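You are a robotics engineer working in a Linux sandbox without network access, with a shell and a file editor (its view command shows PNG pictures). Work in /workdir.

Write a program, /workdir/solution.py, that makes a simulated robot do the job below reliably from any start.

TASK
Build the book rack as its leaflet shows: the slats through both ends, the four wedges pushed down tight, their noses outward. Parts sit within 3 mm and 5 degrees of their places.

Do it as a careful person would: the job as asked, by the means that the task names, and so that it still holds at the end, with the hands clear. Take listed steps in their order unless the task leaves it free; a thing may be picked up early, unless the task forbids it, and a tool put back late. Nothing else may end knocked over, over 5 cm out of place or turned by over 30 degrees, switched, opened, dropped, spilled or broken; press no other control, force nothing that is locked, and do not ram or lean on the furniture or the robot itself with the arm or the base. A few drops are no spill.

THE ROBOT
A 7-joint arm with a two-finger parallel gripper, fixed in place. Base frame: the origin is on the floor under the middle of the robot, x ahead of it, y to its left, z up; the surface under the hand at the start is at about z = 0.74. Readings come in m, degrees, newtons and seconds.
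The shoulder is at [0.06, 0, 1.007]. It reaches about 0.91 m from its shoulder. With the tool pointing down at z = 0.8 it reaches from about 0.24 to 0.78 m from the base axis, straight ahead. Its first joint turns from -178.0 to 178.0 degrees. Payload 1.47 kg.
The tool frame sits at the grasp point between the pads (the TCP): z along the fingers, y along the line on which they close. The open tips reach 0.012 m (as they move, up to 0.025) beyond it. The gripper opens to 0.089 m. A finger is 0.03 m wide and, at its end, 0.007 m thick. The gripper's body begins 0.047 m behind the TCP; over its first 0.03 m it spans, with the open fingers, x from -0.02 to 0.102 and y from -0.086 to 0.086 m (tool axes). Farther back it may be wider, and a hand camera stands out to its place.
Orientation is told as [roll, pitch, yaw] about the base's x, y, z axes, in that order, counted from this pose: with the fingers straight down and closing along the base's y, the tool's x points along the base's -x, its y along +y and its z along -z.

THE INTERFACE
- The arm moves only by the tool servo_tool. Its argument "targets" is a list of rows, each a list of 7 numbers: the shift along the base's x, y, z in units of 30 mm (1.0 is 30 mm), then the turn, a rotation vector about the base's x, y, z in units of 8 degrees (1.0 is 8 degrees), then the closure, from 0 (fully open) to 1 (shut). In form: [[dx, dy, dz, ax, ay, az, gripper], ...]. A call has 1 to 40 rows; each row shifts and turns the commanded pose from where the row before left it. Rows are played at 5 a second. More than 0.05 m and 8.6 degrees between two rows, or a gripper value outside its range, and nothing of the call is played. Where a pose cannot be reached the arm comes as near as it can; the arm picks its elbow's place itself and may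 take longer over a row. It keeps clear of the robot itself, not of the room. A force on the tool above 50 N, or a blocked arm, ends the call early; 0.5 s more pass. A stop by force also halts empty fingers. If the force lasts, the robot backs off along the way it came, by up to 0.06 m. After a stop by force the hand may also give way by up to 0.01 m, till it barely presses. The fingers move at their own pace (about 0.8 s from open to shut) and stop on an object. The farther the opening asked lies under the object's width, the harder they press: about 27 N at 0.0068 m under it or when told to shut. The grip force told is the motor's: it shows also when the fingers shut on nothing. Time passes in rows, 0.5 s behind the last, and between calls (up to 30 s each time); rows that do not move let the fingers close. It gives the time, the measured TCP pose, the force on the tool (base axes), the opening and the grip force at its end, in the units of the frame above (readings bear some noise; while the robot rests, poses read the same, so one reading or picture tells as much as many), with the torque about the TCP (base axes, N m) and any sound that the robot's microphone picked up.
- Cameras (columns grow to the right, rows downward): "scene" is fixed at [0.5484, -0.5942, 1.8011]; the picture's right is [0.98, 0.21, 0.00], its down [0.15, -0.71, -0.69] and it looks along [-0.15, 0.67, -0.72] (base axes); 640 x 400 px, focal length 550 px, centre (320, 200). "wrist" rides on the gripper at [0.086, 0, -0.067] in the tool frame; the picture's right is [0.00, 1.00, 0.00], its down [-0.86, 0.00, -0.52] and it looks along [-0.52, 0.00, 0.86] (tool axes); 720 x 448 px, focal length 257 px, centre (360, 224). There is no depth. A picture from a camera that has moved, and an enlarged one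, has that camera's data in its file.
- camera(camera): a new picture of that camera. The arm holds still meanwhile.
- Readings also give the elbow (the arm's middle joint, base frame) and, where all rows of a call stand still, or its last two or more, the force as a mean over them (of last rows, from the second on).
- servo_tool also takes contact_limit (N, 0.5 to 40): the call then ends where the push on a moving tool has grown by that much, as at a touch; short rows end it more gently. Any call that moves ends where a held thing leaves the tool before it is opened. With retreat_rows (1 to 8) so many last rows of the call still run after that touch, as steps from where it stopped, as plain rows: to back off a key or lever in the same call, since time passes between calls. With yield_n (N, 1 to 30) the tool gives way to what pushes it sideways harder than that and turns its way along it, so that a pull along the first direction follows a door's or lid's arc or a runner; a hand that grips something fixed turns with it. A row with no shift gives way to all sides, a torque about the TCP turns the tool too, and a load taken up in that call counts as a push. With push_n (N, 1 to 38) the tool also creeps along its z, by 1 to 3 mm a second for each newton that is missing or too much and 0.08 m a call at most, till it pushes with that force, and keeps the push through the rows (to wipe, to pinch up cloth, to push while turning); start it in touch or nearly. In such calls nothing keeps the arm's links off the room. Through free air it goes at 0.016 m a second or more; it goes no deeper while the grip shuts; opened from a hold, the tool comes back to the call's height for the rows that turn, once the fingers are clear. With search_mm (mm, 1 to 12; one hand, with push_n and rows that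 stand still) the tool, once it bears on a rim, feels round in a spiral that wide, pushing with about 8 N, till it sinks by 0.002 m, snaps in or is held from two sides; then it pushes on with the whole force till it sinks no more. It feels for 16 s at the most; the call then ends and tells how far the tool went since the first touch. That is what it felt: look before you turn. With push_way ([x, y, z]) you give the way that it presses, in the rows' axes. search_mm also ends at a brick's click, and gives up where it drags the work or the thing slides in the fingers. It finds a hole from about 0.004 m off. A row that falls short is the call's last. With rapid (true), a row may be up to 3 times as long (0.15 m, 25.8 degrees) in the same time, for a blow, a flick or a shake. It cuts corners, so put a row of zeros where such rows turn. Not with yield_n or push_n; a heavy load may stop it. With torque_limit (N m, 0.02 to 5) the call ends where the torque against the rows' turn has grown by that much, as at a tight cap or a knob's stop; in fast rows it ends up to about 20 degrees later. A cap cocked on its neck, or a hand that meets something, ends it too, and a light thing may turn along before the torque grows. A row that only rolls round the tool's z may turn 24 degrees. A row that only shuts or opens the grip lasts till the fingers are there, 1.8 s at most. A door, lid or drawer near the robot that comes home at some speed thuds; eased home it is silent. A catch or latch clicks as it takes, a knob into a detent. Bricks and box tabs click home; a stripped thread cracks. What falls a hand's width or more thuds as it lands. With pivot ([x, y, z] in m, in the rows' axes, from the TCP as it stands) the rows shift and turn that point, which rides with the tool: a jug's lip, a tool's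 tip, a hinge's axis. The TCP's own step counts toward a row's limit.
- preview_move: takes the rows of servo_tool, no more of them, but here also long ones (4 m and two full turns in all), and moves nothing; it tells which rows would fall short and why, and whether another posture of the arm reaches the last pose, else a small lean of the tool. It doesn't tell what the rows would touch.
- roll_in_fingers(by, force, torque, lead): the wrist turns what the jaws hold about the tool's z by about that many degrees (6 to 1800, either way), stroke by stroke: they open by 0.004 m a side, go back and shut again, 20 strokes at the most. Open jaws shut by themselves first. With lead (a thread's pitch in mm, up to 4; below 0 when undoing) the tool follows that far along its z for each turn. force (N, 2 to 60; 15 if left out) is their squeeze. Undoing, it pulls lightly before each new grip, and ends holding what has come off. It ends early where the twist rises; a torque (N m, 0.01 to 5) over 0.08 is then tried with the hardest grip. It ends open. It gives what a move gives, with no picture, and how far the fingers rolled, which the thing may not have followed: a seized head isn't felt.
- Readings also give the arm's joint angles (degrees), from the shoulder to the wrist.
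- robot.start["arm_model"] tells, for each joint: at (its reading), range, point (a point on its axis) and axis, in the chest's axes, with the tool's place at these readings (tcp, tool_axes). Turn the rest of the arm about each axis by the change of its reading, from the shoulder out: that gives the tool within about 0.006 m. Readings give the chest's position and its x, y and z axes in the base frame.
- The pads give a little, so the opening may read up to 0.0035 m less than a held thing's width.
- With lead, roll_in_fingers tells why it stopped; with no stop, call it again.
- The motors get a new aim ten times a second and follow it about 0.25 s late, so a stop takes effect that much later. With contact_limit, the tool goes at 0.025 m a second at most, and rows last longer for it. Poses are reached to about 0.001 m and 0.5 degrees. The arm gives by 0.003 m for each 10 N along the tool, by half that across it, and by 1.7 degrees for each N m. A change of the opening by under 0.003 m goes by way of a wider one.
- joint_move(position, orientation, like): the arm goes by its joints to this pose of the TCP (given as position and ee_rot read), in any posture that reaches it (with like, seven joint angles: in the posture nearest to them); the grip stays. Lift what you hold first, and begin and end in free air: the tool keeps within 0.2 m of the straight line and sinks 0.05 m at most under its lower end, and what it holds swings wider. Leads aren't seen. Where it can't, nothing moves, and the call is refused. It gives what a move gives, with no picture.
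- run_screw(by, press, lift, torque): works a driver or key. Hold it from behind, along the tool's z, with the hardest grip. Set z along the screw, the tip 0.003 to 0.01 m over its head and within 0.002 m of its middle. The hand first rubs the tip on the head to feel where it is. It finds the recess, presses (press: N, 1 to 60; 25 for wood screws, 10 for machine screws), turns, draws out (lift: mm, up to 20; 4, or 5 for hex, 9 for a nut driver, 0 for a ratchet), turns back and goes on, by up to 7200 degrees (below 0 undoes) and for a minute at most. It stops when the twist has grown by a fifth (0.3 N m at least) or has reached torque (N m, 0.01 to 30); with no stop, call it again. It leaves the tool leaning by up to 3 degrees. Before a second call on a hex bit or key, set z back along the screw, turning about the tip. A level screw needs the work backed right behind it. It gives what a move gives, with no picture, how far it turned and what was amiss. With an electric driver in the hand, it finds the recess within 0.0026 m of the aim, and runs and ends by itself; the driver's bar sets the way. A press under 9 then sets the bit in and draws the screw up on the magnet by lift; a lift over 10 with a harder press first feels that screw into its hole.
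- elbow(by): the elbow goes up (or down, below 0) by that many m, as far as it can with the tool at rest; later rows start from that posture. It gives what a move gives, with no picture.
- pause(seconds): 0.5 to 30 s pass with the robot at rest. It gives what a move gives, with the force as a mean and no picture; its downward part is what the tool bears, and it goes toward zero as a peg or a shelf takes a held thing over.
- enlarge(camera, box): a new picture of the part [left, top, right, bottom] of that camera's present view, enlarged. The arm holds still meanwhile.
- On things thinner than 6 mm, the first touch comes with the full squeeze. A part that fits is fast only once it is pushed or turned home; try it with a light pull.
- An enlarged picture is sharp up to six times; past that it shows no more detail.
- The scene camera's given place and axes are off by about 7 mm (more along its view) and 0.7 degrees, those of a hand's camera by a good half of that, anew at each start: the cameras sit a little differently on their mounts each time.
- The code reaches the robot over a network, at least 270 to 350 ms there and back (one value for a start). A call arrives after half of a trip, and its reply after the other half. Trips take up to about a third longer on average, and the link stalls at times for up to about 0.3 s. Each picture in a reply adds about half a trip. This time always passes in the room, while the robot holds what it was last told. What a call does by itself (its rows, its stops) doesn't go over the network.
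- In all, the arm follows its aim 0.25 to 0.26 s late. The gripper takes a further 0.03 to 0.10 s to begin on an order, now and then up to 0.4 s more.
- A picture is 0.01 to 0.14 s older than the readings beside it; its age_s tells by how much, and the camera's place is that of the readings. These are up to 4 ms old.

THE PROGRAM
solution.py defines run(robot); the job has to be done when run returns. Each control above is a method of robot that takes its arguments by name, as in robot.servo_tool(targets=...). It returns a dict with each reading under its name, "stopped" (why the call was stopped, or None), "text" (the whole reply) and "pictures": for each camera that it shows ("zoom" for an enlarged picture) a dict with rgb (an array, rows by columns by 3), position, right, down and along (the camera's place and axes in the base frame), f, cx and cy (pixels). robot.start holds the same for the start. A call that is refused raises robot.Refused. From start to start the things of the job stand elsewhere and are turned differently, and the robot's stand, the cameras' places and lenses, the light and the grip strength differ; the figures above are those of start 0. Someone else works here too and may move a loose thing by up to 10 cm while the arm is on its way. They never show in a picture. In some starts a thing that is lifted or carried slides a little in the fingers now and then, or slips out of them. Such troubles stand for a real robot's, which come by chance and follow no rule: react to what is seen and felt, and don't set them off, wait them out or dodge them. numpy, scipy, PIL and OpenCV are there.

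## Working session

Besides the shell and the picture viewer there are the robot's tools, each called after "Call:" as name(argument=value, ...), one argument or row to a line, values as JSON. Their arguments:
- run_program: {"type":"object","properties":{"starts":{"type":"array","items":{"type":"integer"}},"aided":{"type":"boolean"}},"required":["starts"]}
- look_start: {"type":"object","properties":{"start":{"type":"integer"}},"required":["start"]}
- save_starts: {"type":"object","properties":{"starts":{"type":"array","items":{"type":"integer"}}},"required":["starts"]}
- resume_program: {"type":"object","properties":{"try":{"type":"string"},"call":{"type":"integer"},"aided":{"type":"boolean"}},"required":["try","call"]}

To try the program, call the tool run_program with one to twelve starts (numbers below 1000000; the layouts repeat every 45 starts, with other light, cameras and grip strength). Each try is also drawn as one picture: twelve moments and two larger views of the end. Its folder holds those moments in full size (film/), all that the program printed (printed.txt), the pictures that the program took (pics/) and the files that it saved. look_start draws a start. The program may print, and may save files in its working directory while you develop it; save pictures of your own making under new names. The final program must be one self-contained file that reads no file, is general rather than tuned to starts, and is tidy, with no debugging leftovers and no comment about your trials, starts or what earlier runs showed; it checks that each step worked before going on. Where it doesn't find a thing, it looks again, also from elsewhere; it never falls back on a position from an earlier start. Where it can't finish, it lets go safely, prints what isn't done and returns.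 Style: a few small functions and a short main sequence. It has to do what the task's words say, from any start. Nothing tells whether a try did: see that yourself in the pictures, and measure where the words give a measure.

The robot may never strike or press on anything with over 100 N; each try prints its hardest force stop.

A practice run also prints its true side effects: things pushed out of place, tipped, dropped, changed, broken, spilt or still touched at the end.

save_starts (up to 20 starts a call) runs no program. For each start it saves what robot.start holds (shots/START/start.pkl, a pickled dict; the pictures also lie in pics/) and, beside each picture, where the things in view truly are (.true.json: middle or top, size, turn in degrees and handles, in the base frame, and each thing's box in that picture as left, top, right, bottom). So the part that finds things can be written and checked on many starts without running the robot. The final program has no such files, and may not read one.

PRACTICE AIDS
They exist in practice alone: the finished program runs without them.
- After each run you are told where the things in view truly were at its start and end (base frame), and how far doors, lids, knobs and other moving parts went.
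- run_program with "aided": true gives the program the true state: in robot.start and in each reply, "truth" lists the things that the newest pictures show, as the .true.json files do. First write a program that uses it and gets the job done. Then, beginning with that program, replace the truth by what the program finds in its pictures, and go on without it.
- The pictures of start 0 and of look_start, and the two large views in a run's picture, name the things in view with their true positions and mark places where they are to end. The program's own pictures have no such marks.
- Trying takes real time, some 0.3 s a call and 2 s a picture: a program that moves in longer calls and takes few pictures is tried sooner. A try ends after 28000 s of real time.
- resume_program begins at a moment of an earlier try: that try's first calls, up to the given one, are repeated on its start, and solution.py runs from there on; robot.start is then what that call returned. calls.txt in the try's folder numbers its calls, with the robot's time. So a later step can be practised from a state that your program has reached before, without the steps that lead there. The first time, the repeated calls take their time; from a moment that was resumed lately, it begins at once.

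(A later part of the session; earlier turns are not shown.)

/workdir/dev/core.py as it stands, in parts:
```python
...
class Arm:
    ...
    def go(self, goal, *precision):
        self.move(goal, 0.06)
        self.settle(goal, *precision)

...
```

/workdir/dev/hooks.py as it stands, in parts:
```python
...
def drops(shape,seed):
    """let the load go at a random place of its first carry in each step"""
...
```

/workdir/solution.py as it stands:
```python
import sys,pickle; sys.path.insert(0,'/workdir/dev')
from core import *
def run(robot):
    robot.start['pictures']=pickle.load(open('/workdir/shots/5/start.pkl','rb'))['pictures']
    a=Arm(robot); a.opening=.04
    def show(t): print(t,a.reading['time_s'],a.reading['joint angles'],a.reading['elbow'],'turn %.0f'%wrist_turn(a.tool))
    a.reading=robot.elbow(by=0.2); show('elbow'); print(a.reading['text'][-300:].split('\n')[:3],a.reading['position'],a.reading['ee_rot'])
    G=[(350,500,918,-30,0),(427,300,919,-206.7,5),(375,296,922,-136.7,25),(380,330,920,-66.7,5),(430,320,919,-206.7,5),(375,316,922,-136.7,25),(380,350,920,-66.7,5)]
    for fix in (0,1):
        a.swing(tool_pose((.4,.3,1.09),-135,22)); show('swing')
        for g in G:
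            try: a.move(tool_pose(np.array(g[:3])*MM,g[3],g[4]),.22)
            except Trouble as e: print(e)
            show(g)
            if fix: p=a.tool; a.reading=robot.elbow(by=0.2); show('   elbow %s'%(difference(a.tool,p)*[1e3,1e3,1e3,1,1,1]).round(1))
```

```bash
cd /workdir/dev; cat p6_hand.py; cat hooks.py
```

```text
# ---------------------------------------------------------------- picking, carrying, putting down

class Grip:
    """A way to hold a part, with the variants from which the handiest is taken.

    base, in the part's frame, lies between the fingertips, with its x away from the camera.
    The fingers come down from the hover height at the given opening, and go to the closed one.
    """

    def __init__(self, base, width, opening, hover, closed=0.0, turns=(0,), offsets=(0,), pitches=(0,), rolls=(0,)):
        self.base, self.width, self.opening, self.hover, self.closed = base, width, opening, hover, closed
        self.offset, self.pitches = offsets[0], pitches
        self.variants = list(itertools.product(turns, offsets, pitches, rolls))

    def tool(self, offset=0.0, pitch=0, roll=0):
        lift = 0.0155 * abs(np.sin(np.radians(pitch)))
        return self.base @ tool_pose((offset, 0, lift), 0, pitch, roll) @ shift(z=-fingertip(self.width))


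NOSE_GRIP = 0.023       # from a wedge's back to the middle of the fingers, whose knuckles have to pass the end
END_GRIP = Grip(pose((0, 0, 0.058), yaw=90), 0.018, 0.05, 0.075, turns=(0, 180), pitches=(0, -8, 8), rolls=(0, -4, 4))
SLAT_GRIP, STARTED_SLAT_GRIP = (
    Grip(shift(z=-0.0045), 0.042, 0.054, 0.1, 0.0403, turns, (0.015, 0, -0.015, 0.03, -0.03), (0, -5, 5, -10, 10), (0, -4, 4))
    for turns in ((0, 180), (0,)))
WEDGE_GRIP = Grip(pose((NOSE_GRIP, 0, -0.0268), yaw=180), 0.012, 0.04, 0.06, rolls=(0, -3, 3, -6, 6, -9, 9))


def heading(wedge):
    """Where the head of a wedge that lies points to."""
    return yaw_of(wedge @ pose(pitch=-90))


def fallen_grip(wedge, pitch, yaw=0, along=0.018, height=MM):
    """A grip on a wedge that lies: so far from its middle towards its head, with the hand so turned and leaning."""
    axes = pose(place(wedge, WEDGE.middle), yaw=heading(wedge)) @ pose((along, 0, 0), yaw=yaw)
    x, y, z = place(inv(axes) @ wedge, WEDGE.points).T
    base = axes @ shift(-0.011 * np.sign(pitch), (y.min() + y.max()) / 2, z[np.abs(x) < 0.008].min() + height)
    return Grip(inv(wedge) @ base, np.ptp(y), np.ptp(y) + 0.012, 0.06, pitches=[pitch])


class Hand:
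    """The arm among the things of the latest survey, with the part that it holds."""

    def __init__(self, robot):
        self.arm, self.survey = Arm(robot), None
        self.load = self.grip = None
        self.held = None        # the load's pose in the tool frame
        self.frame = None       # where the load was picked up; corrected in place when it is put down
        self.engaged = False    # whether the load is in the rack, so that it can't be put back

    @property
    def carried(self):
        return self.arm.tool @ self.held

    def others(self, frame):
        """The things that may hide the one at that pose."""
        things = [thing for thing in self.survey.things if thing[1] is not frame]
        return things + [(self.load, self.carried)] if self.load else things

    def sight(self, shape, frame, *spreads, view=None, about=None):
        """Correct a thing's pose, in place, from a close view; later spreads serve where the first fits badly."""
        view = view or self.arm.close_view(place(frame, shape.cloud))
        fit = best_fit((Fit(shape, frame.copy(), [view], spread, about, self.others(frame)) for spread in spreads),
                       least=0.38, enough=0.5)
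        if fit is None:
            raise Trouble(f"{shape.name} is not where it was")
        frame[:] = fit.pose

    def sight_load(self, view=None):
        """See how the load sits in the fingers, in which it may have slid down."""
        shape, corners = HELD_WEDGE if self.load is WEDGE else self.load, place(self.carried, self.load.corners)

        def fitted(view, sunk, slide, turn):
            return Fit(shape, shift(z=-sunk) @ view.tool @ self.held, [view],
                       [slide, 0.4, 1.5 * slide, turn, slide, turn], view.tool @ shift(z=0.015))

        def fits():
            close = view or self.arm.close_view(corners)
            yield from (fitted(close, 0, slide, 0.4) for slide in (1, 3, 8))
            wider = self.arm.close_view(np.r_[corners, corners - (0, 0, 0.035)])
            yield from (fitted(wider, sunk, 4, turn) for turn in (0.4, 4) for sunk in (0, 0.008, 0.016, 0.024))

        fit = best_fit(fits(), enough=0.5)
        if fit is None:
            raise Trouble(f"{self.load.name} is not in the fingers as it was")
        self.held = inv(fit.lines[0].view.tool) @ fit.pose

    def travel(self, goal, rest=2):
        """Go round or over everything to that tool pose, or to as near above it as is clear."""
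        if self.arm.twisted and not self.load:
            self.arm.swing(drawn_in(tool_pose((*goal[:2, 3], LOOKOUT), yaw_of(goal @ DOWN))))
        body, heights = hand_solid(self.arm.reading["width"]).outline(0.025), self.survey.heights()
        if self.load:
            body = np.r_[body, place(self.held, self.load.outline(0.012))]
            heights, hazard = grown(heights, 0.014) + 0.016, np.clip(0.07 - distance_to(~self.survey.table), 0, None)
        else:
            heights, hazard = grown(heights, 0.02).clip(END_TOP + 0.01) + 0.02, 0 * heights
        path = route(self.arm.aim, goal, body, heights, hazard)
        if path[0, 2] > self.arm.aim[2, 3] + MM:
            self.arm.rise(path[0, 2] - self.arm.aim[2, 3])
        self.arm.follow(path, 0.16 if self.load else 0.22, rest)

    def inspect(self, target, distance, turn, down, pitch=0):
        """Bring the camera to look at a point; turn tells how far it is from facing the robot."""
        self.travel(drawn_in(self.arm.facing(target, distance, bearing(target) + 180 + turn, down, pitch)))

    def carry(self, frame):
        self.travel(frame @ inv(self.held))
        self.sight_load()

    def tightness(self, opening, frame=None):
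        """A function that tells what it costs to bring the hand, so far open, to a tool pose at that thing."""
        hand, heights = hand_solid(opening).outline(0.012), self.survey.heights([frame])
        for shape, other in self.survey.things:
            if other is frame:
                heights += 0.004 * (heights > place(frame, shape.middle)[2] - TABLE - 0.002)
        margins = [(grown(heights, by), weight) for by, weight in ((0, 200), (0.01, 3), (0.02, 1))]
        return lambda tool: strain(tool) + sum(weight * (clearance(plan, place(tool, hand)) < -0.002)
                                               for plan, weight in margins)

    def choose_grip(self, frame, grip, goals):
        """The variant of a grip that best suits a part and one of its goals, after its cost."""
        cost, options = self.tightness(grip.opening, frame), []
        for turn, offset, pitch, roll in grip.variants:
            at_goal = min((strain(goal @ grip.tool(offset, pitch)) for goal in goals), default=0)
            options.append((cost(frame @ pose(yaw=turn) @ grip.tool(offset, pitch, roll)) + at_goal
                            + abs(offset - grip.offset) / 0.015 + 2 * (abs(offset) > 0.02)
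                            + abs(pitch) / 6 + abs(roll) / 2, turn, offset, pitch, roll))
        return min(options)

    def free(self, slat):
        """Where a slat leaves the fingers no room, draw it aside, pressing on it with the shut fingertips."""
        if self.choose_grip(slat, SLAT_GRIP, [])[0] < 100:
            return
        heights, options = self.survey.heights([slat]), []
        to_press, to_grip = (self.tightness(opening, slat) for opening in (0, SLAT_GRIP.opening))
        tool = min((way @ tool_pose((0, 0, SLAT_HALF + fingertip(0)), 0) for way in both_ways(slat)), key=to_press)
        for length, angle in itertools.product((0.02, 0.035, 0.05), range(0, 360, 30)):
            step = np.r_[arc((0, 0), length, [yaw_of(slat) + angle])[0], 0]
            swept = place(slat, SLAT.cloud) + step * np.array([0.5, 1])[:, None, None]
            bumps = (clearance(heights, swept) < -0.003).any() or self.survey.table[cells(swept)].mean() < 0.9
            room = min(to_grip(pose(step) @ way @ SLAT_GRIP.tool()) for way in both_ways(slat))
            options.append((200 * bumps + room + to_press(pose(step) @ tool) + 30 * length, tuple(step)))
        cost, step = min(options)
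        if cost + to_press(tool) > 100:
            raise NoRoom("the hand cannot get at a slat")
        self.arm.set_opening(0)
        self.travel(shift(z=0.006) @ tool)
        self.arm.move(shift(z=0.006) @ tool, 0.1)
        self.arm.rise(-0.012, 0.02, contact_limit=3)
        self.arm.move(pose(step) @ self.arm.aim, 0.03, push_n=6)
        self.arm.rise(0.05)
        slat[:3, 3] += step

    def pick(self, shape, frame, grip, goals=()):
        arm = self.arm
        if grip is SLAT_GRIP:
            self.free(frame)
        cost, turn, offset, pitch, roll = self.choose_grip(frame, grip, goals)
        if cost > 100:
            raise NoRoom(f"the hand cannot get at {shape.name}")
        frame[:] = frame @ pose(yaw=turn)
        arm.set_opening(grip.opening)
        hover = shift(z=grip.hover) @ frame @ grip.tool(offset, pitch, roll)
        self.travel(hover, rest=0)
        arm.move(hover, rest=2)
        if grip is WEDGE_GRIP:
            self.sight(WEDGE_HEAD, frame, [2, 2, 0.5, 0.5, 0.3, 2.5], [2, 3, 3, 4, 2, 2.5])
        elif shape is not WEDGE:
            self.sight(shape, frame, [2, 2, 1.5, 1.5, 1.5, 2.5])
        if shape is SLAT and lies_flat(frame):
            frame[:] = levelled(frame)
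        tool = frame @ grip.tool(offset, pitch, roll)
        arm.move(shift(z=grip.hover - 0.03) @ tool, 0.1)
        if arm.move(tool, 0.05, contact_limit=6) and arm.tool[2, 3] > tool[2, 3] + 0.003:
            raise Trouble(f"the fingers met something on their way to {shape.name}")
        arm.settle(tool)
        arm.set_opening(max(grip.closed, grip.width - MM) if roll and shape is WEDGE else grip.closed)
        for wider in np.array([0.4, 0.8, 0]) * MM:
            if shape is SLAT and not 2.3 < arm.reading["gripper_force"] < 6.5:
                arm.set_opening(grip.closed + wider)
        if not 0.5 * grip.width < arm.reading["width"] < grip.width + 0.004 or arm.reading["gripper_force"] < 2:
            raise Trouble(f"the fingers missed {shape.name}")
        self.survey.remove(frame)
        self.load, self.grip, self.held, self.frame = shape, grip, inv(grip.tool(offset, pitch)), frame
        self.engaged = False
        if roll and shape is WEDGE:
            arm.rise(0.034, 0.04)
            arm.set_opening(grip.closed)

    def turn_for(self, goal):
        """Count the load, which is alike both ways, as held the way that suits the wrist at the goal."""
        def cost(held):
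            tool = goal @ inv(held)
            return strain(tool) + 0.002 * abs(coordinates(tool)[3] - coordinates(self.arm.aim)[3])

        self.held = min(both_ways(self.held), key=cost)

    def lower(self, frame):
        """Bring the load down until it bears, about at that pose."""
        self.arm.go(shift(z=0.005) @ frame @ inv(self.held))
        self.arm.rise(-0.009, 0.02, contact_limit=3)

    def leave(self, opening):
        """Open the fingers so far; returns where the load was left."""
        self.frame[:] = self.carried
        self.survey.add(self.load, self.frame)
        self.load = None
        self.arm.set_opening(opening)
        return self.frame

    def release(self, rise):
        frame = self.leave(self.grip.width + 0.012)
        self.arm.rise(rise)
        return frame

    def put(self, goal):
        if self.load is not WEDGE:
            self.turn_for(goal)
        self.carry(goal)
        self.lower(goal)
        return self.release(self.grip.hover)

    def feed(self, over):
        """Lower the wedge into the hole under that pose, feeling along the rim if need be; tells whether it went in."""
        arm, tip = self.arm, place(self.held, WEDGE_TIP)

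        def off():
            return place(inv(over) @ arm.tool, tip) - WEDGE_TIP

        arm.settle(over @ inv(self.held), (0.8, 0.3, 1.2), tip)
        for reach in np.array([1.5, 1.5, 2.5, 2.5, 0]) * MM:
            arm.rise(-0.014 - off()[2], 0.02, contact_limit=3)
            _, aside, height = off()
            if height < -0.009:
                return True
            if reach:
                across = -(aside + np.copysign(reach, aside)) * over[:3, 1]
                arm.move(pose(across) @ arm.aim, 0.003, push_n=2, push_way=[0, 0, -1])
        arm.move(over @ inv(self.held), 0.04, rest=1)
        return False

    def stow(self, goal):
        """Stand the wedge in a hole of the holder."""
        over = goal @ shift(z=0.033)
        self.carry(over)
        self.arm.move(over @ inv(self.held), 0.06)
        for aside in np.array([(0, 0), (2, 0), (-2, 0), (0, 3), (0, -3)]) * MM:
            if self.feed(over @ shift(*aside)):
                self.arm.rise((goal - self.carried)[2, 3] + 0.01, 0.02, contact_limit=3)
                return self.release(0.04)
        raise Trouble("the wedge does not go into the holder")

    def let_go(self, trouble):
        """Put the load back, or else down where it is, and draw the open hand up."""
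        if self.load and not self.engaged and not isinstance(trouble, Slip):
            try:
                (self.stow if self.grip is WEDGE_GRIP else self.put)(self.frame.copy())
            except Trouble as further:
                with contextlib.suppress(Trouble):
                    if not isinstance(further, Slip):
                        self.arm.rise(TABLE - place(self.carried, self.load.corners)[:, 2].min(), contact_limit=3)
        self.load = None
        for step, size in ((self.arm.set_opening, min(self.arm.reading["width"] + 0.014, 0.06)), (self.arm.rise, 0.08)):
            with contextlib.suppress(Trouble):
                step(size)
"""dev only: logging wrappers around core"""
import sys,pickle,builtins,time,traceback,functools
sys.path.insert(0,'/workdir/dev')
import core,viz
from core import *
_f=open('log.txt','w')
def log(*a): builtins.print(*a,file=_f,flush=True)
def both(*a): log('PRINT',*a); builtins.print(*a)
core.print=both
SC=np.array([1e3,1e3,1e3,1,1,1])
def fmt(x,p=1): return np.array2string(np.asarray(x,float),precision=p,suppress_small=True,max_line_width=200,separator=' ').replace('  ',' ').replace('  ',' ')
def pf(f): return fmt(np.r_[f[:3,3]*1e3,Rotation.from_matrix(f[:3,:3]).as_euler('xyz',degrees=True)])
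class St: n=0; calls=0; job=None; depth=0; truth=None; pics=[]
class Proxy:
    def __init__(s,r): s.r=r; s.start=r.start; s.Refused=r.Refused
    def __getattr__(s,k):
        f=getattr(s.r,k)
        def g(**a):
            St.calls+=1
            try: r=f(**a)
            except s.Refused as e: log('REFUSED',k,str(e)[:300]); raise
            if r.get('truth'): St.truth=r['truth']
            if k in('servo_tool','joint_move'):
                lim={x[:4]:y for x,y in a.items() if x not in('targets','position','orientation','like','push_way')}
                snd=[l for l in r['text'].split('\n') if 'sound' in l or 'heard' in l or 'thud' in l]
                if (lim and lim.get('cont')!=6) or r['stopped'] or snd or (k=='joint_move' and St.calls<5) or norm(r['wrist_force'])>5 or 'out of reach' in r['text']:
                    log('   c%d t%.0f'%(St.calls,r['time_s']),k[:5],len(a.get('targets',[])),lim,'at',fmt(np.array(r['position'])*1e3),r['ee_rot'],'F',r['wrist_force'],r.get('mean force',''),'w',r['width'],(r['stopped'] or '').replace('the force on the tool changed by as much as was asked','TOUCH')[:90].split('; the comm')[0],*snd, r['joint angles'] if k=='joint_move' else '')
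            return r
        return g
_fi=Fit.__init__
def fi(f,shape,guess,views,spread,*a,**k):
    _fi(f,shape,guess,views,spread,*a,**k)
    if len(views)>2: St.sv.append('%s %.2f'%(shape.name.split()[-1],f.score)); return
    St.n+=1
    log('   fit',St.n,shape.name,'%.2f'%f.score,'off',fmt(untwist(inv(guess)@f.pose)*SC),'pose',pf(f.pose))
    if shape is HELD_WEDGE: v=views[0]; pickle.dump((cv2.imencode('.jpg',v.rgb,[1,95])[1],v.told,v.f,v.centre,v.tool,v.lens.error,v.lens.tint,guess),open('held%03d.pkl'%St.n,'wb'))
    if f.lines: cv2.imwrite('fit%03d.jpg'%St.n,viz.overlay(f,0,label=str(St.n)),[1,80])
    else: cv2.imwrite('fit%03d.jpg'%St.n,views[0].rgb[...,::-1])
Fit.__init__=fi; St.sv=[]
def trace(cls,name,after=None):
    f=getattr(cls,name)
    def g(s,*a,**k):
        St.job=s if cls is not Arm else St.job
        d=[x.name if isinstance(x,Shape) else pf(x) if getattr(x,'shape',0)==(4,4) else x for x in a if not isinstance(x,(list,View,Grip))]
        log(' '*St.depth+'>',name,*d,'c%d'%St.calls); St.depth+=1
        try: r=f(s,*a,**k)
        finally: St.depth-=1
        if after: after(s,r)
        return r
    setattr(cls,name,g)
def surveyed(j,r):
    log('   survey',*St.sv,'| t%.0f'%j.arm.reading['time_s']); St.sv=[]
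    log('   ends',*map(pf,j.ends),'slats',*map(pf,j.slats),'wedges',len(j.wedges))
_S=Survey.__init__
def si(s,views):
    St.pics.append((St.calls,[(v.rgb,v.told,v.f,v.centre,v.tool) for v in views],views[0].lens.error.copy()))
    if St.keep: pickle.dump(St.pics[-1],open('survey%d.pkl'%St.calls,'wb'))
    _S(s,views)
Survey.__init__=si; St.keep=True
def state(j):
    N=lambda k:(k[0] is SLAT,*k[1:])
    return dict(site=j.site,ends=j.ends,holes=j.holes,fitted={N(k):v for k,v in j.fitted.items()},error=j.arm.lens.error,closure=1-j.arm.opening/FULL_OPENING,mount=j.arm.mount,tint=j.arm.lens.tint)
_la=Job.look_around
def la(j,*a):
    pickle.dump(state(j),open('state%d.pkl'%St.calls,'wb')); return _la(j,*a)
Job.look_around=la
trace(Job,'look_around',surveyed)
trace(Job,'calibrate',lambda j,r:log('   lens',fmt(untwist(j.arm.lens.error)*SC,2)))
trace(Job,'press',lambda j,r:None)
for n in 'stand_first_end fit_slat fit_wedge fit_second_end tighten let_go push_slat retrieve_wedge insert_wedge find_fallen_wedge stow feed free straighten_rack'.split(): trace(Job,n)
trace(Hand,'pick',lambda j,r:log('   held: width',j.arm.reading['width'],'grip',j.arm.reading['gripper_force'],pf(j.held)))
trace(Hand,'carry'); trace(Hand,'put')
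_rt=core.route
def rt(start,goal,body,*a):
    p=_rt(start,goal,body,*a); log('   route z %.0f..%.0f..%.0f'%(p[0,2]*1e3,p[:,2].max()*1e3,p[-1,2]*1e3),'goal',fmt(coordinates(goal)*SC),'turn %.0f'%(p[-1,3]-p[0,3]),'bend %.0f'%(1e3*norm(p[20,:2]-(p[0,:2]+p[-1,:2])/2)));return p
core.route=rt
_bt=core.bare_tenon
def bt(v,s): r=_bt(v,s); log('   bare %.1f'%(r*1e3)); return r
core.bare_tenon=bt
def go(robot):
    try: core.run(Proxy(robot))
    except Stop: pass
    except Exception: log(traceback.format_exc()); builtins.print('CRASH',traceback.format_exc()[-300:])

def resume(robot,run,call,step,start):
    """continue from the look_around that began after that call"""
    st=pickle.load(open(f'/workdir/runs/{run}/state{call}.pkl','rb'))
    s0=pickle.load(open(f'/workdir/shots/{start}/start.pkl','rb'))
    robot.start['pictures']=s0['pictures']; j=Job(Proxy(robot))
    j.site,j.ends,j.holes=st['site'],st['ends'],st['holes']; j.fitted={(SLAT if k[0] else WEDGE,*k[1:]):v for k,v in st['fitted'].items()}
    j.arm.lens.error,j.arm.opening,j.arm.mount,j.arm.lens.tint=st['error'],(1-st['closure'])*FULL_OPENING,st['mount'],st['tint']
    j.arm.lens.calibrated=True
    return j

_ps=Job.push_slat
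def ps(j,side,out):
    arm=j.arm; mv=arm.move
    def ft():
        R=j.carried[:3,:3]; r=arm.reading
        return np.r_[np.array(r['wrist_force'])@R, np.array(r['ft_torque'])@R*100]
    base=ft()
    log('   base',fmt(base),'w',arm.reading['width'],arm.reading['gripper_force'],'slat',pf(inv(seat(j.rack,side))@j.carried))
    def move(*a,**k):
        r=mv(*a,**k); log('   ft',fmt(ft()-base),'w',arm.reading['width'],arm.reading['gripper_force'],'slat',pf(inv(seat(j.rack,side))@j.carried)); return r
    arm.move=move
    try: return _ps(j,side,out)
    finally: del arm.move
Job.push_slat=ps
_so=Arm.set_opening
def so(a,o):
    _so(a,o)
    if .039<o<.043 and o!=.04: log('   opening %.1f -> %.1f F %.1f'%(o*1e3,a.reading['width']*1e3,a.reading['gripper_force']))
Arm.set_opening=so
trace(Job,'park')
class Stop(Exception): pass
def until(name):
    def stop(*a): raise Stop()
    setattr(Job,name,stop)

trace(Job,'park_wedge'); trace(Job,'study_wedge',lambda j,r:log('   studied',*St.sv,pf(r)) or St.sv.clear())
_cb=core.cream_body
def cb(views,centre,things):
    pts=_cb(views,centre,things); St.sv.clear()
    names={id(v):k for k,v in vars(core).items() if isinstance(v,Shape)}
    pickle.dump(([(v.rgb,v.told,v.f,v.centre,v.tool) for v in views],views[0].lens.error,views[0].lens.tint,centre,[(names[id(s)],f) for s,f in things]),open('study%d.pkl'%St.calls,'wb'))
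    log('   cream',len(pts),'c%d'%St.calls); return pts
core.cream_body=cb
def drops(shape,seed):
    """let the load go at a random place of its first carry in each step"""
    rng=np.random.default_rng(seed); armed=set(); _tr=Hand.travel
    def travel(j,goal,*a,**k):
        key=(j.count(SLAT),j.count(WEDGE))
        if j.load is not shape or key in armed or (shape is WEDGE and j.grip is not WEDGE_GRIP): return _tr(j,goal,*a,**k)
        armed.add(key); arm=j.arm; play=arm.play; share=rng.uniform(.12,.95)
        def cut(frames,**lim):
            if len(frames)<9 or norm(frames[-1][:2,3]-arm.aim[:2,3])<.03: return play(frames,**lim)
            frames=frames[:40]; n=int(share*len(frames)); frames=frames[:n+4]
            rows=[[*map(float,difference(b,a)/([.03]*3+[8]*3)),1-(arm.opening if i<n-1 else j.grip.width+.008)/FULL_OPENING] for i,(a,b) in enumerate(zip([arm.aim]+frames,frames))]
            arm.reading=arm.robot.servo_tool(targets=rows); arm.aim=arm.tool; arm.opening=j.grip.width+.008
            log('   DROP at %.2f'%share,pf(frames[n]@j.held)); raise Slip('dropped on purpose')
        arm.play=cut
        try: return _tr(j,goal,*a,**k)
        finally: del arm.play
    Hand.travel=travel
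```

```bash
cd /workdir/dev; sed -n 1,260p p7_job.py
```

```text
# ---------------------------------------------------------------- the job

ATTEMPTS = 5
SPAN = 2 * (END_HALF + SHOULDER)    # from one end's middle to the other's
TIGHT = 0.0338                      # how far a tight wedge stands out above its tenon
TENON = SLAT.corners[SLAT.corners[:, 0] > 0.06]
VIEWPOINTS = [(-0.3, 0.44, 22), (-0.15, 0.58, 35), (0.15, 0.58, 35), (0.3, 0.44, 22), (0, 0.44, 22)]
FLAT_SLAT = [shift(z=height) for height in (0.007, 0.017, 0.027)]
PROPPED_SLAT = [shift(z=0.043), pose((0, 0, 0.03), pitch=-9), pose((0, 0, 0.03), pitch=9)]
FALLEN_WEDGE = [pose((0.027, -side * 0.0085, 0.0059), pitch=90) @ pose(yaw=side * 90) for side in (-1, 1)] + [
    pose((0.027, 0, 0), pitch=-90, yaw=180), pose((0.025, 0, 0.0263), pitch=75)]
LIFTING_PLACES = [(90, 0), (270, 0)] + list(itertools.product((0, 180), (0.018, 0, -0.018)))
NEARBY = np.moveaxis(np.mgrid[-60:60:2.5, -60:60:2.5, -35:35:2.5], 0, -1) * MM


def seat(end, side):
    """The pose of a slat that is home in that end, with its x through the mortise."""
    return end @ shift(END_HALF + SHOULDER, side * MORTISE_Y, MORTISE_Z) @ pose(yaw=180)


def turned_in(slat, out, yaw, pitch=0):
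    """A slat that is so far from home, turned about the place where it goes through the end."""
    pivot = shift(SHOULDER + out)
    return slat @ pivot @ pose(yaw=yaw, pitch=pitch) @ inv(pivot)


def wedge_in(end, side, top=TIGHT, out=0.0):
    """The pose of a wedge whose top is so far above that tenon and whose back is so far from the end."""
    return seat(end, side) @ shift(SHOULDER + 2 * END_HALF + out, 0, SLAT_HALF + top)


def over_hole(end, side, slat):
    """The pose of a wedge whose tip is just above the middle of what shows of the slat's hole."""
    wall = place(inv(wedge_in(end, side, 0)) @ slat, (HOLE_OUTER, 0, SLAT_HALF))
    if wall[0] < 0.009:
        raise Trouble("the tenon is not far enough through")
    return wedge_in(end, side, 0) @ shift(max((wall[0] - 0.0107) / 2, 0.3 * MM), wall[1], wall[2] + WEDGE_LENGTH + 0.004)


def bare_tenon(view, slat):
    """How much of a slat's tenon still shows between its shoulder and the end; 0 where that can't be seen."""
    xs = np.arange(0.07, 0.133, 0.25 * MM)
    points = place(slat, [[(x, y * MM, SLAT_HALF) for x in xs] for y in (-12, -10, -8, 8, 10, 12)])
    colour = log_colour(view.sample(cv2.GaussianBlur(np.float32(view.rgb), (0, 0), 1), points).mean(0))
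    darkening = (colour[:-6] - colour[6:]) @ (1.5, 0, -0.5) * view.shows(points[0])[6:]
    return xs[3 + darkening.argmax()] - SHOULDER if darkening.max() > 0.5 else 0.0


def cream_body(views, centre, things):
    """The largest lump of points near a place that have the wedges' colour in every view that shows them."""
    points = centre + NEARBY.reshape(-1, 3)
    shown = np.array([view.shows(points, things) for view in views])
    cream = [view.likeness(log_colour(view.colours_at(points)), CREAM) > 0.4 for view in views]
    inside = (cream | ~shown).all(0) & (shown.sum(0) > 1) & (points[:, 2] > TABLE)
    for shape, frame in things:
        if shape in (END, WEDGE):
            inside[inside] = shape.gap(place(inv(frame), points[inside])) > 0.004
    lumps = ndimage.label(ndimage.binary_opening(inside.reshape(NEARBY.shape[:3])))[0].ravel()
    return points[lumps == 1 + np.bincount(lumps, minlength=2)[1:].argmax()]


def bedded(wedge):
    """The pose near that one in which a wedge lies flat on the table or on a board, or None."""
    for ground, rest in itertools.product((0, 0.009), FALLEN_WEDGE):
        flat = pose((0, 0, TABLE + ground), yaw=heading(wedge)) @ rest
        flat[:2, 3] += place(wedge - flat, WEDGE.middle)[:2]
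        if norm(place(wedge - flat, WEDGE.corners), axis=1).max() < 0.004:
            return flat
    return None


def ways_to_lie(points):
    """Poses in which a wedge lies along those points; none where they are too few to be one."""
    if len(points) < 200:
        return
    middle = points.mean(0)
    along = np.linalg.eigh(np.cov(points.T))[1][:, -1]
    for (x, y, z), roll in itertools.product((along, -along), (0, 90, 180, 270)):
        turn = pose(middle, pitch=np.degrees(np.arccos(z)), yaw=np.degrees(np.arctan2(y, x)))
        yield turn @ pose(yaw=roll) @ pose(-WEDGE.middle)


class Job(Hand):
    """What is known of the parts, and the leaflet's steps. A step may be taken again after a trouble."""

    def __init__(self, robot):
        super().__init__(robot)
        self.site = self.holder = None
        self.ends = []          # the first end comes first once there is a site
        self.slats, self.wedges = [], []    # those that wait
        self.holes = {y: pose((-0.0073, y, 0.035), pitch=-0.7) for y in HOLDER_HOLES}    # how a wedge stands in each
        self.fitted = {}        # by (shape, end, side): the pose in the first end's frame
        self.parts = {}         # the same in the base frame

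    @property
    def rack(self):
        return self.ends[0]

    def note(self, key, frame):
        self.fitted[key], self.parts[key] = inv(self.rack) @ frame, frame

    def count(self, shape):
        return sum(key[0] is shape for key in self.fitted)

    # ---- finding the parts

    def look_around(self, attempt):
        """Survey the table, from other places at each attempt, and find every part."""
        arm, views = self.arm, []
        arm.set_opening(0.04)
        stray = arc((0, 0), 0.03 * (attempt > 0), [100 * attempt])[0]
        for u, v, pitch in VIEWPOINTS:
            goal = tool_pose(place(pose(yaw=-45), (u + stray[0], v + stray[1], LOOKOUT)), -135, pitch)
            if not views:
                arm.swing(goal)
            arm.move(goal, 0.23, rest=2)
            views.append(arm.wide_view())
        arm.lens.tint = table_tint(views[-1].rgb)
        self.survey = Survey(views)
        self.find_ends()
        try:
            self.find_wedges()
            self.find_slats(FLAT_SLAT + PROPPED_SLAT * (attempt > 0))
        except Trouble:
            if arm.lens.calibrated:
                raise

    def find_ends(self):
        ends = [self.survey.find(END, [shift(z=0.004)], [4, 4, 4, 3, 3, 4], self.ends) for _ in range(2)]
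        if self.ends:
            ends = min((ends, ends[::-1]), key=lambda pair: np.sqrt(norm(np.subtract(pair, self.ends)[:, :3, 3], axis=1)).sum())
        if self.site is not None:
            ends[0][:], ends[1][:] = (facing_like(end, way) for end, way in zip(ends, both_ways(self.site)))
        for end in ends:
            if end[2, 2] > np.cos(np.radians(1.5)):
                end[:] = levelled(end)
        self.ends = ends
        self.parts = {key: self.survey.add(key[0], self.rack @ local) for key, local in self.fitted.items()}

    def find_wedges(self):
        survey = self.survey
        holder = survey.find(HOLDER, [shift(z=0.0397)], [3, 6, 1, 0.3, 0.3, 3])
        holder[:] = min(both_ways(holder), key=lambda frame: survey.bare[cells(place(frame, WEDGE_BOARD.cloud))].mean())
        survey.add(WEDGE_BOARD, holder.copy())
        self.holder, wedges = holder, [levelled(holder) @ local for local in self.holes.values()]
        self.wedges = [survey.add(WEDGE, wedge) for wedge in wedges if survey.likeness(WEDGE_HEAD, wedge) > 0.4]

    def find_slats(self, rests):
        self.slats = [self.survey.find(SLAT, rests, [6, 4, 4, 1, 3, 3]) for _ in range(2 - self.count(SLAT))]
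        with contextlib.suppress(Trouble):
            self.survey.add(RAILS, self.survey.find(SLAT_BOARD, [shift()], [5, 5, 1, 0.3, 0.3, 3]))

    def find_fallen_wedge(self):
        rests = [shift(z=TABLE + ground) @ rest for ground in (0, 0.012, 0.045) for rest in FALLEN_WEDGE]
        for guess in self.survey.guesses(WEDGE, rests, 360, 0.045, 180):
            with contextlib.suppress(NotFound):
                return self.study_wedge(place(guess, WEDGE.middle))
        raise NotFound("a wedge is not to be seen")

    def study_wedge(self, centre):
        """Look at a place from three sides; returns the pose of the wedge that lies there."""
        views, things = [], self.survey.things
        self.arm.set_opening(0.04)
        for turn, down, pitch in ((-90, 60, 0), (0, 60, 0), (90, 85, 25)):
            self.inspect(centre, 0.23, turn, down, pitch)
            views.append(self.arm.close_view(centre + block(0.05, 0.05, -0.02, 0.02)))
        fits = [Fit(WEDGE, guess, views, [3, 3, 3, 5, 5, 10], guess @ pose(WEDGE.middle), things)
                for guess in ways_to_lie(cream_body(views, centre, things))]
        fit = best_fit(fits, least=0.5, enough=1)
        if fit is None:
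            raise NotFound("a wedge is not where it was")
        return self.survey.add(WEDGE, fit.pose)

    def calibrate(self):
        """Learn how the wrist camera sits by looking at an end from five sides."""
        end, views = min(self.ends, key=lambda end: norm(end[:2, 3] - 0.35)), []
        for turn, down, pitch, distance in ((-110, 55, -10, 0.33), (-110, 80, 20, 0.23), (0, 60, 0, 0.3),
                                            (110, 85, 25, 0.23), (110, 50, -15, 0.33)):
            self.inspect(place(end, (0, 0, 0.06)), distance, turn, down, pitch)
            views.append(self.arm.close_view(place(end, END.corners * 1.15)))
        blockers = self.others(end)
        for spreads, turn, needed in (((5, 8, 11), 2, 3), ((1, 3, 6), 0.5, 4), ((0.5,), 0.3, 4)):
            fits = [best_fit((Fit(END, end, [view], [spread] * 3 + [turn] * 3, blockers=blockers) for spread in spreads),
                             least=0.4, enough=0.5) for view in views]
            fits = [fit for fit in fits if fit]
            if len(fits) < needed:
                self.arm.lens.error = np.eye(4)
                raise Trouble("an end is not where it was")
            end = calibrate(self.arm.lens, fits)
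        self.arm.lens.calibrated = True

    # ---- the first end

    def park(self, shape, frame, site=None):
        """Put an end or a slat down on a level place off the site, and correct its pose in place."""
        grip = END_GRIP if shape is END else SLAT_GRIP
        goal = choose_parking(self.survey, shape, frame, shift(z=-shape.corners[:, 2].min()), [grip.tool()], site)
        self.pick(shape, frame, grip, both_ways(goal))
        self.put(goal)

    def clear_site(self, site, slats):
        """Put aside the second end and those slats where they are in the way."""
        for shape, frame in [(END, self.ends[1])] + [(SLAT, slat) for slat in slats]:
            if in_the_way(shape, frame, site):
                self.park(shape, frame, site)

    def drift(self):
        """How far the rack, once built on the first end as it stands, would be from its site."""
        return norm(place(self.rack - self.site, FLOOR), axis=1).max()

    def stand_first_end(self):
        if self.site is not None and self.drift() < 0.012:
            return
        for slat in self.slats:
            with contextlib.suppress(NoRoom):
                self.free(slat)
        self.site = choose_site(self.survey, self.ends, self.slats)
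        self.ends.sort(key=lambda end: gap_to(END, end)[cells(place(self.site, ROOM))].min())
        self.clear_site(self.site, self.slats)
        self.pick(END, self.rack, END_GRIP, both_ways(self.site))
        self.put(self.site)
        self.arm.rise(0.02, rest=2)
        self.sight(END, self.rack, [2, 2, 1, 1, 1, 2])

    def straighten_rack(self):
        """Move the unfinished rack back to its site where it has been pushed far from it; tells whether it did."""
        loose = [(END, self.ends[1])] + [(SLAT, slat) for slat in self.slats]
        if not self.fitted or self.drift() < 0.025 or any(in_the_way(*part, rack) for part in loose
                                                          for rack in (self.rack, self.site)):
            return False
        self.pick(END, self.rack, END_GRIP)
        self.engaged = True
        self.arm.rise(0.005, 0.03)
        self.lower(facing_like(self.site, self.rack))
        self.release(END_GRIP.hover)
        return True

    # ---- the slats

    def started_slat(self, side):
        """The slat, if any, whose tip is in that mortise already."""
        home = seat(self.rack, side)
        for slat in self.slats:
            slat[:] = facing_like(slat, home)
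            tip = place(inv(home) @ slat, (SLAT_TIP, 0, 0))
            if SHOULDER < tip[0] < SLAT_TIP + 0.01 and norm(tip[1:]) < 0.015:
                return slat
        return None

    def fit_slat(self, side):
        slat = self.started_slat(side)
        if slat is None:
            if not self.fitted:
                self.stand_first_end()
            out = self.bring_slat(side)
        else:
            out = -(inv(seat(self.rack, side)) @ slat)[0, 3]
            self.pick(SLAT, slat, STARTED_SLAT_GRIP)
```

```bash
cd /workdir/dev; sed -n 261,510p p7_job.py
```

```text
        start = turned_in(seat(self.rack, side) @ shift(-out), out, 0.6 * side, 0.8)
        self.arm.go(shift(z=-0.3 * MM) @ start @ inv(self.held), (2, 0.4, 0.4), place(self.held, (SLAT_TIP - 0.01, 0, 0)))
        self.push_slat(side, out)
        slat = self.release(0.1)
        self.rack[:2] = levelled(slat @ inv(seat(np.eye(4), side)))[:2]
        self.travel(tool_pose(place(self.rack, (0.03, 0, 0.2)), yaw_of(self.rack) + 180, 10))
        self.sight(END, self.rack, [3, 3, 0.2, 0.1, 0.1, 2])
        self.sight(SLAT, slat, [2, 1, 2, 0.5, 2, 1])
        miss = place(inv(seat(self.rack, side)) @ slat, (SHOULDER, 0, 0)) - (SHOULDER, 0, 0)
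        if (np.abs(miss) > (0.0025, 0.005, 0.005)).any():
            raise Trouble("the slat is not home")
        self.note((SLAT, 0, side), slat)

    def bring_slat(self, side):
        """Fetch a slat and hold it before a mortise; returns how far it has to go."""
        goals = [seat(self.rack, side) @ shift(-0.08)]
        slat, *rest = sorted(self.slats, key=lambda slat: gap_to(SLAT, slat)[cells(place(self.rack, PATH))].min()
                             + (self.choose_grip(slat, SLAT_GRIP, goals)[0] > 100))
        self.clear_site(self.rack, [])
        with contextlib.suppress(NoRoom):
            self.clear_site(self.rack, rest)
            if not lies_flat(slat):
                self.park(SLAT, slat)
        self.pick(SLAT, slat, SLAT_GRIP, goals)
        self.carry(seat(self.rack, side) @ shift(-0.085, -0.03 * side, 0.06) @ pose(pitch=-8))
        self.sight(END, self.rack, [3, 3, 0.2, 0.1, 0.1, 2])
        before = seat(self.rack, side) @ shift(-0.075)
        self.arm.move(shift(z=0.035) @ before @ inv(self.held), 0.1)
        self.arm.move(before @ inv(self.held), 0.1, rest=2)
        self.sight_load()
        return 0.06

    def push_slat(self, side, out):
        """Push the lightly held slat home by stages, sinking a little so that it bears on the end and does not lift it.

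        A slat that jams turns the end, and comes free by turning along.
        """
        arm, self.engaged = self.arm, True
        for _ in range(6):
            step = out + 0.003 if out < 0.02 else max(out - 0.028, 0.013)
            arm.move(arm.aim @ self.held @ shift(step, 0, -0.015 * step) @ inv(self.held), 0.03, rest=1)
            self.sight_load()
            expected = out - step
            out = max(bare_tenon(arm.close_view(place(self.carried, TENON)), self.carried), expected)
            if out < 0.003:
                return
            if out > 0.04:
                arm.move(arm.aim @ self.held @ shift(-0.03) @ inv(self.held), 0.03)
                self.engaged = False
                raise Trouble("the slat does not go into its mortise")
            jammed, droop = out > expected + 0.006, np.degrees(self.carried[2, 0])
            if jammed or droop > 0.5:
                arm.move(turned_in(arm.aim @ self.held, out, 1.8 * side * jammed, droop + 0.4) @ inv(self.held), 0.03)

    # ---- the wedges

    def fit_wedge(self, which, side):
        wedge = self.seen_wedge(which, side)
        if wedge is None:
            if len(self.wedges) + self.count(WEDGE) < 4:
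                self.retrieve_wedge()
            wedge = self.insert_wedge(which, side)
        self.note((WEDGE, which, side), wedge)
        self.press(wedge, wedge_in(self.ends[which], side))

    def seen_wedge(self, which, side):
        """Look at a tenon from above; returns the pose of its wedge, or None where it has none."""
        end, key = self.ends[which], (WEDGE, which, side)
        if self.fitted.pop(key, None) is not None:
            self.survey.remove(self.parts.pop(key))
        self.arm.set_opening(0.04)
        self.travel(wedge_in(end, side, 0.095) @ WEDGE_GRIP.tool())
        self.sight(END, end, [2, 2, 0.2, 0.1, 0.3, 1])
        view = self.arm.close_view(place(wedge_in(end, side, TIGHT + 0.01), WEDGE.corners))
        fit = best_fit((Fit(WEDGE_HEAD, wedge_in(end, side, top), [view], [1, 1, 3, 1, 2, 1])
                        for top in (TIGHT, TIGHT + 0.01, TIGHT + 0.02)), least=0.42, enough=0.5)
        return self.survey.add(WEDGE, fit.pose) if fit else None

    def lifting_grip(self, wedge):
        """The handiest grip from above on a fallen wedge, after its cost."""
        options = []
        for (yaw, along), pitch, height in itertools.product(LIFTING_PLACES, (0, -25, 25), (2 * MM, 6 * MM)):
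            grip = fallen_grip(wedge, pitch, yaw, along, height)
            options.append((self.choose_grip(wedge, grip, [])[0] + 300 * height + 2 * (yaw % 180 > 0), grip))
        return min(options, key=lambda option: option[0])

    def park_wedge(self, wedge):
        """Lay a fallen wedge down where the leaning hand can get at it; returns its new pose."""
        cost, grip = self.lifting_grip(wedge)
        if cost > 100:
            raise NoRoom("the hand cannot get at a wedge")
        rest = pose(yaw=-heading(wedge)) @ wedge
        rest[:3, 3] -= [*place(rest, WEDGE.middle)[:2], place(rest, WEDGE.corners)[:, 2].min()]
        tools = [grip.tool(pitch=grip.pitches[0]), fallen_grip(wedge, 45, height=3 * MM).tool(pitch=45)]
        goal = choose_parking(self.survey, WEDGE, wedge, rest, tools, self.rack)
        self.pick(WEDGE, wedge, grip)
        self.survey.remove(self.put(goal))
        return self.study_wedge(place(wedge, WEDGE.middle))

    def lay_ready(self, wedge):
        """The pose of a fallen wedge once it lies flat where the leaning hand can get at it."""
        for _ in range(4):
            flat = bedded(wedge)
            if flat is not None:
                wedge[:] = flat
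                if self.choose_grip(wedge, fallen_grip(wedge, 45), [])[0] < 100:
                    return wedge
            wedge = self.park_wedge(wedge)
        raise Trouble("a wedge does not come to lie flat")

    def retrieve_wedge(self):
        """Pick a fallen wedge up with the hand leaning, and stand it in the holder."""
        self.inspect(self.holder[:3, 3], 0.25, 0, 70, 10)
        self.sight(HOLDER, self.holder, [1, 2, 0.5, 0.2, 0.2, 1])
        wedge = self.find_fallen_wedge()
        if wedge[2, 2] > 0.95:
            return self.wedges.append(wedge)
        wedge = self.lay_ready(wedge)
        grip, cost, stands = fallen_grip(wedge, 45), self.tightness(0.04, wedge), []
        for y, yaw in itertools.product(HOLDER_HOLES, (0, 90, 180, 270)):
            stand = levelled(self.holder) @ pose((0, y, 0.035), yaw=yaw) @ shift(-0.0058)
            if all(norm((stand - other)[:3, 3]) > 0.03 for other in self.wedges):
                again = min(cost(stand @ WEDGE_GRIP.tool(roll=roll)) for roll in (0, -9, 9))
                stands.append((cost(stand @ shift(z=0.011) @ grip.tool(pitch=45)) + again, y, yaw, stand))
        _, y, yaw, stand = min(stands)
        self.pick(WEDGE, wedge, grip)
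        stand = self.stow(stand)
        self.holes[y] = pose((0, y, 0.043 if yaw % 180 else 0.035), yaw=yaw) @ shift(-0.0068)
        stand[:] = levelled(self.holder) @ self.holes[y]
        self.wedges.append(stand)

    def insert_wedge(self, which, side):
        arm, end, slat = self.arm, self.ends[which], self.parts[SLAT, 0, -side if which else side]
        goals = [wedge_in(end, side)]
        wedge = min(self.wedges, key=lambda wedge: self.choose_grip(wedge, WEDGE_GRIP, goals)[0] + radius(wedge[:3, 3]))
        self.pick(WEDGE, wedge, WEDGE_GRIP, goals)
        self.carry(wedge_in(end, side, WEDGE_LENGTH + 0.04, 0.03))
        self.sight(END, end, [2, 2, 0.2, 0.1, 0.3, 1])
        slat[:] = seat(end, side)
        self.sight(SLAT, slat, [1.5, 0.5, 0.3, 0.3, 1, 0.5], view=arm.close_view(place(slat, TENON)),
                   about=slat @ shift(0.1))
        arm.move(over_hole(end, side, slat) @ inv(self.held), 0.06, rest=2)
        gripped = self.held
        for outwards in np.array([0, 0, 1]) * MM:
            self.held = gripped
            view = arm.close_view(place(self.carried, np.r_[WEDGE.corners, WEDGE.corners - (0, 0, 0.015)]))
            self.sight_load(view)
            with contextlib.suppress(Trouble):
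                self.sight(SLAT, slat, [1, 1, 0.3, 0.3, 1, 0.5], view=view, about=slat @ shift(0.1))
            if self.feed(over_hole(end, side, slat) @ shift(outwards)):
                self.engaged = True
                way = (inv(end) @ (wedge_in(end, side, WEDGE_LENGTH - 0.024, 0.4 * MM) - self.carried))[:3, 3]
                arm.move(pose(end[:3, :3] @ (way * (1, 0, 1))) @ arm.aim, 0.02, contact_limit=4)
                self.wedges = [other for other in self.wedges if other is not wedge]
                return self.release(0.04)
        raise Trouble("the wedge does not go into its hole")

    def press(self, wedge, home):
        """Push a wedge down with the shut fingertips until it is home and bears."""
        arm, tool = self.arm, home @ tool_pose((NOSE_GRIP, (inv(home) @ wedge)[1, 3], 0.0241), 180)
        arm.set_opening(0)
        arm.move(shift(z=max((wedge - home)[2, 3], 0) + 0.003) @ tool, 0.06)
        for force in (1, 1, 1.3, 1.6, 2, 2.5, 3, 5, 8):
            arm.play([arm.aim] * 14, push_n=force)
            proud = (arm.tool - tool)[2, 3]
            if proud < -0.004 or (proud < 0.001 and arm.reading["mean force"][2] > 0.5):
                break
        arm.rise(0.05)
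        if abs(proud) > 0.003:
            raise Trouble("the wedge does not sit as it should")

    def tighten(self):
        for which, side in itertools.product((0, 1), (-1, 1)):
            self.fit_wedge(which, side)

    # ---- the second end

    def fit_second_end(self):
        arm, home = self.arm, self.rack @ shift(SPAN) @ pose(yaw=180)
        started = (np.abs(untwist(inv(home @ shift(-0.025)) @ self.ends[1])) < [0.03, 0.008, 0.008, 5, 5, 8]).all()
        stations = [home @ pose((-0.11, 0, 0.016), pitch=lean) for lean in (0, -6, 6)]
        self.pick(END, self.ends[1], END_GRIP, [] if started else [way for pair in map(both_ways, stations) for way in pair])
        self.turn_for(home)
        if not started:
            home = self.bring_second_end(home, min(stations, key=lambda station: strain(station @ inv(self.held))))
        self.leave(0.022)
        self.sight(END, self.ends[1], [1.5, 2, 0.3, 0.3, 0.3, 1], view=arm.wide_view())
        off = (inv(home) @ self.ends[1])[:3, 3]
        if abs(off[1]) > 0.003 and not started:
            raise Trouble("the second end is not in line with the slats")
        arm.rise(MM)
        arm.move(pose((0.006 - off[0]) * home[:3, 0]) @ arm.aim, 0.03)
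        self.ends[1][:] = home @ shift(0.003)
        arm.set_opening(0.04)
        arm.rise(0.08)
        self.inspect(place(self.rack, (SPAN / 2, 0, 0.06)), 0.3, wrap(2 * (yaw_of(self.rack) + 90 - bearing(home[:3, 3]))) / 2, 75, 15)
        view = arm.wide_view()
        for end in self.ends:
            self.sight(END, end, [3, 2, 0.3, 0.3, 1, 2], view=view)
        if norm(place(inv(self.rack), self.ends[1][:3, 3]) - (SPAN, 0, 0)) > 0.004:
            raise Trouble("the second end is not home")

    def bring_second_end(self, home, station):
        """Stand the held end before the tenons; returns its home, corrected by where they point."""
        self.carry(station)
        view, slats = self.arm.wide_view(), [self.parts[SLAT, 0, side] for side in (-1, 1)]
        for slat in slats:
            slat[:] = facing_like(slat, home)
            self.sight(SLAT, slat, [2, 2, 1, 0.3, 1, 1], view=view)
        home = home @ shift(*np.mean([place(inv(home) @ slat, (-SHOULDER - END_HALF, 0, 0))[:2] for slat in slats], axis=0))
        self.engaged = True
        self.arm.move(station @ inv(self.held), 0.1)
        self.arm.move(home @ shift(-0.061, 0, 0.014) @ inv(self.held), 0.06)
        self.lower(home @ shift(-0.061))
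        return home


def run(robot):
    job = Job(robot)
    steps = [("finding the parts", job.calibrate), ("the first end", job.stand_first_end),
             ("the first slat", job.fit_slat, -1), ("the second slat", job.fit_slat, 1),
             ("the first wedge", job.fit_wedge, 0, -1), ("the second wedge", job.fit_wedge, 0, 1),
             ("the second end", job.fit_second_end),
             ("the third wedge", job.fit_wedge, 1, -1), ("the fourth wedge", job.fit_wedge, 1, 1),
             ("tightening the wedges", job.tighten)]
    for done, (name, step, *details) in enumerate(steps):
        for attempt in range(ATTEMPTS):
            try:
                job.look_around(attempt)
                with contextlib.suppress(NoRoom):
                    if job.straighten_rack():
                        job.look_around(attempt)
                step(*details)
                break
            except Trouble as trouble:
                print(f"{name}: {trouble}")
                job.let_go(trouble)
        else:
            print("Not done:", ", ".join(step[0] for step in steps[done:]))
            return
    job.arm.rise(0.1)
    print("The rack is built.")
```

```bash
cd /workdir; cat > dev/stub_drop.py <<'E'
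import sys; sys.path.insert(0,'/workdir/dev')
import hooks
def run(robot):
    hooks.drops(hooks.WEDGE,int(abs(robot.start['pictures']['scene']['position'][0])*1e5)); hooks.go(robot)
E
cp dev/stub_drop.py solution.py; cp dev/core.py /tmp/core_045.py
```

```text
(no output)
```

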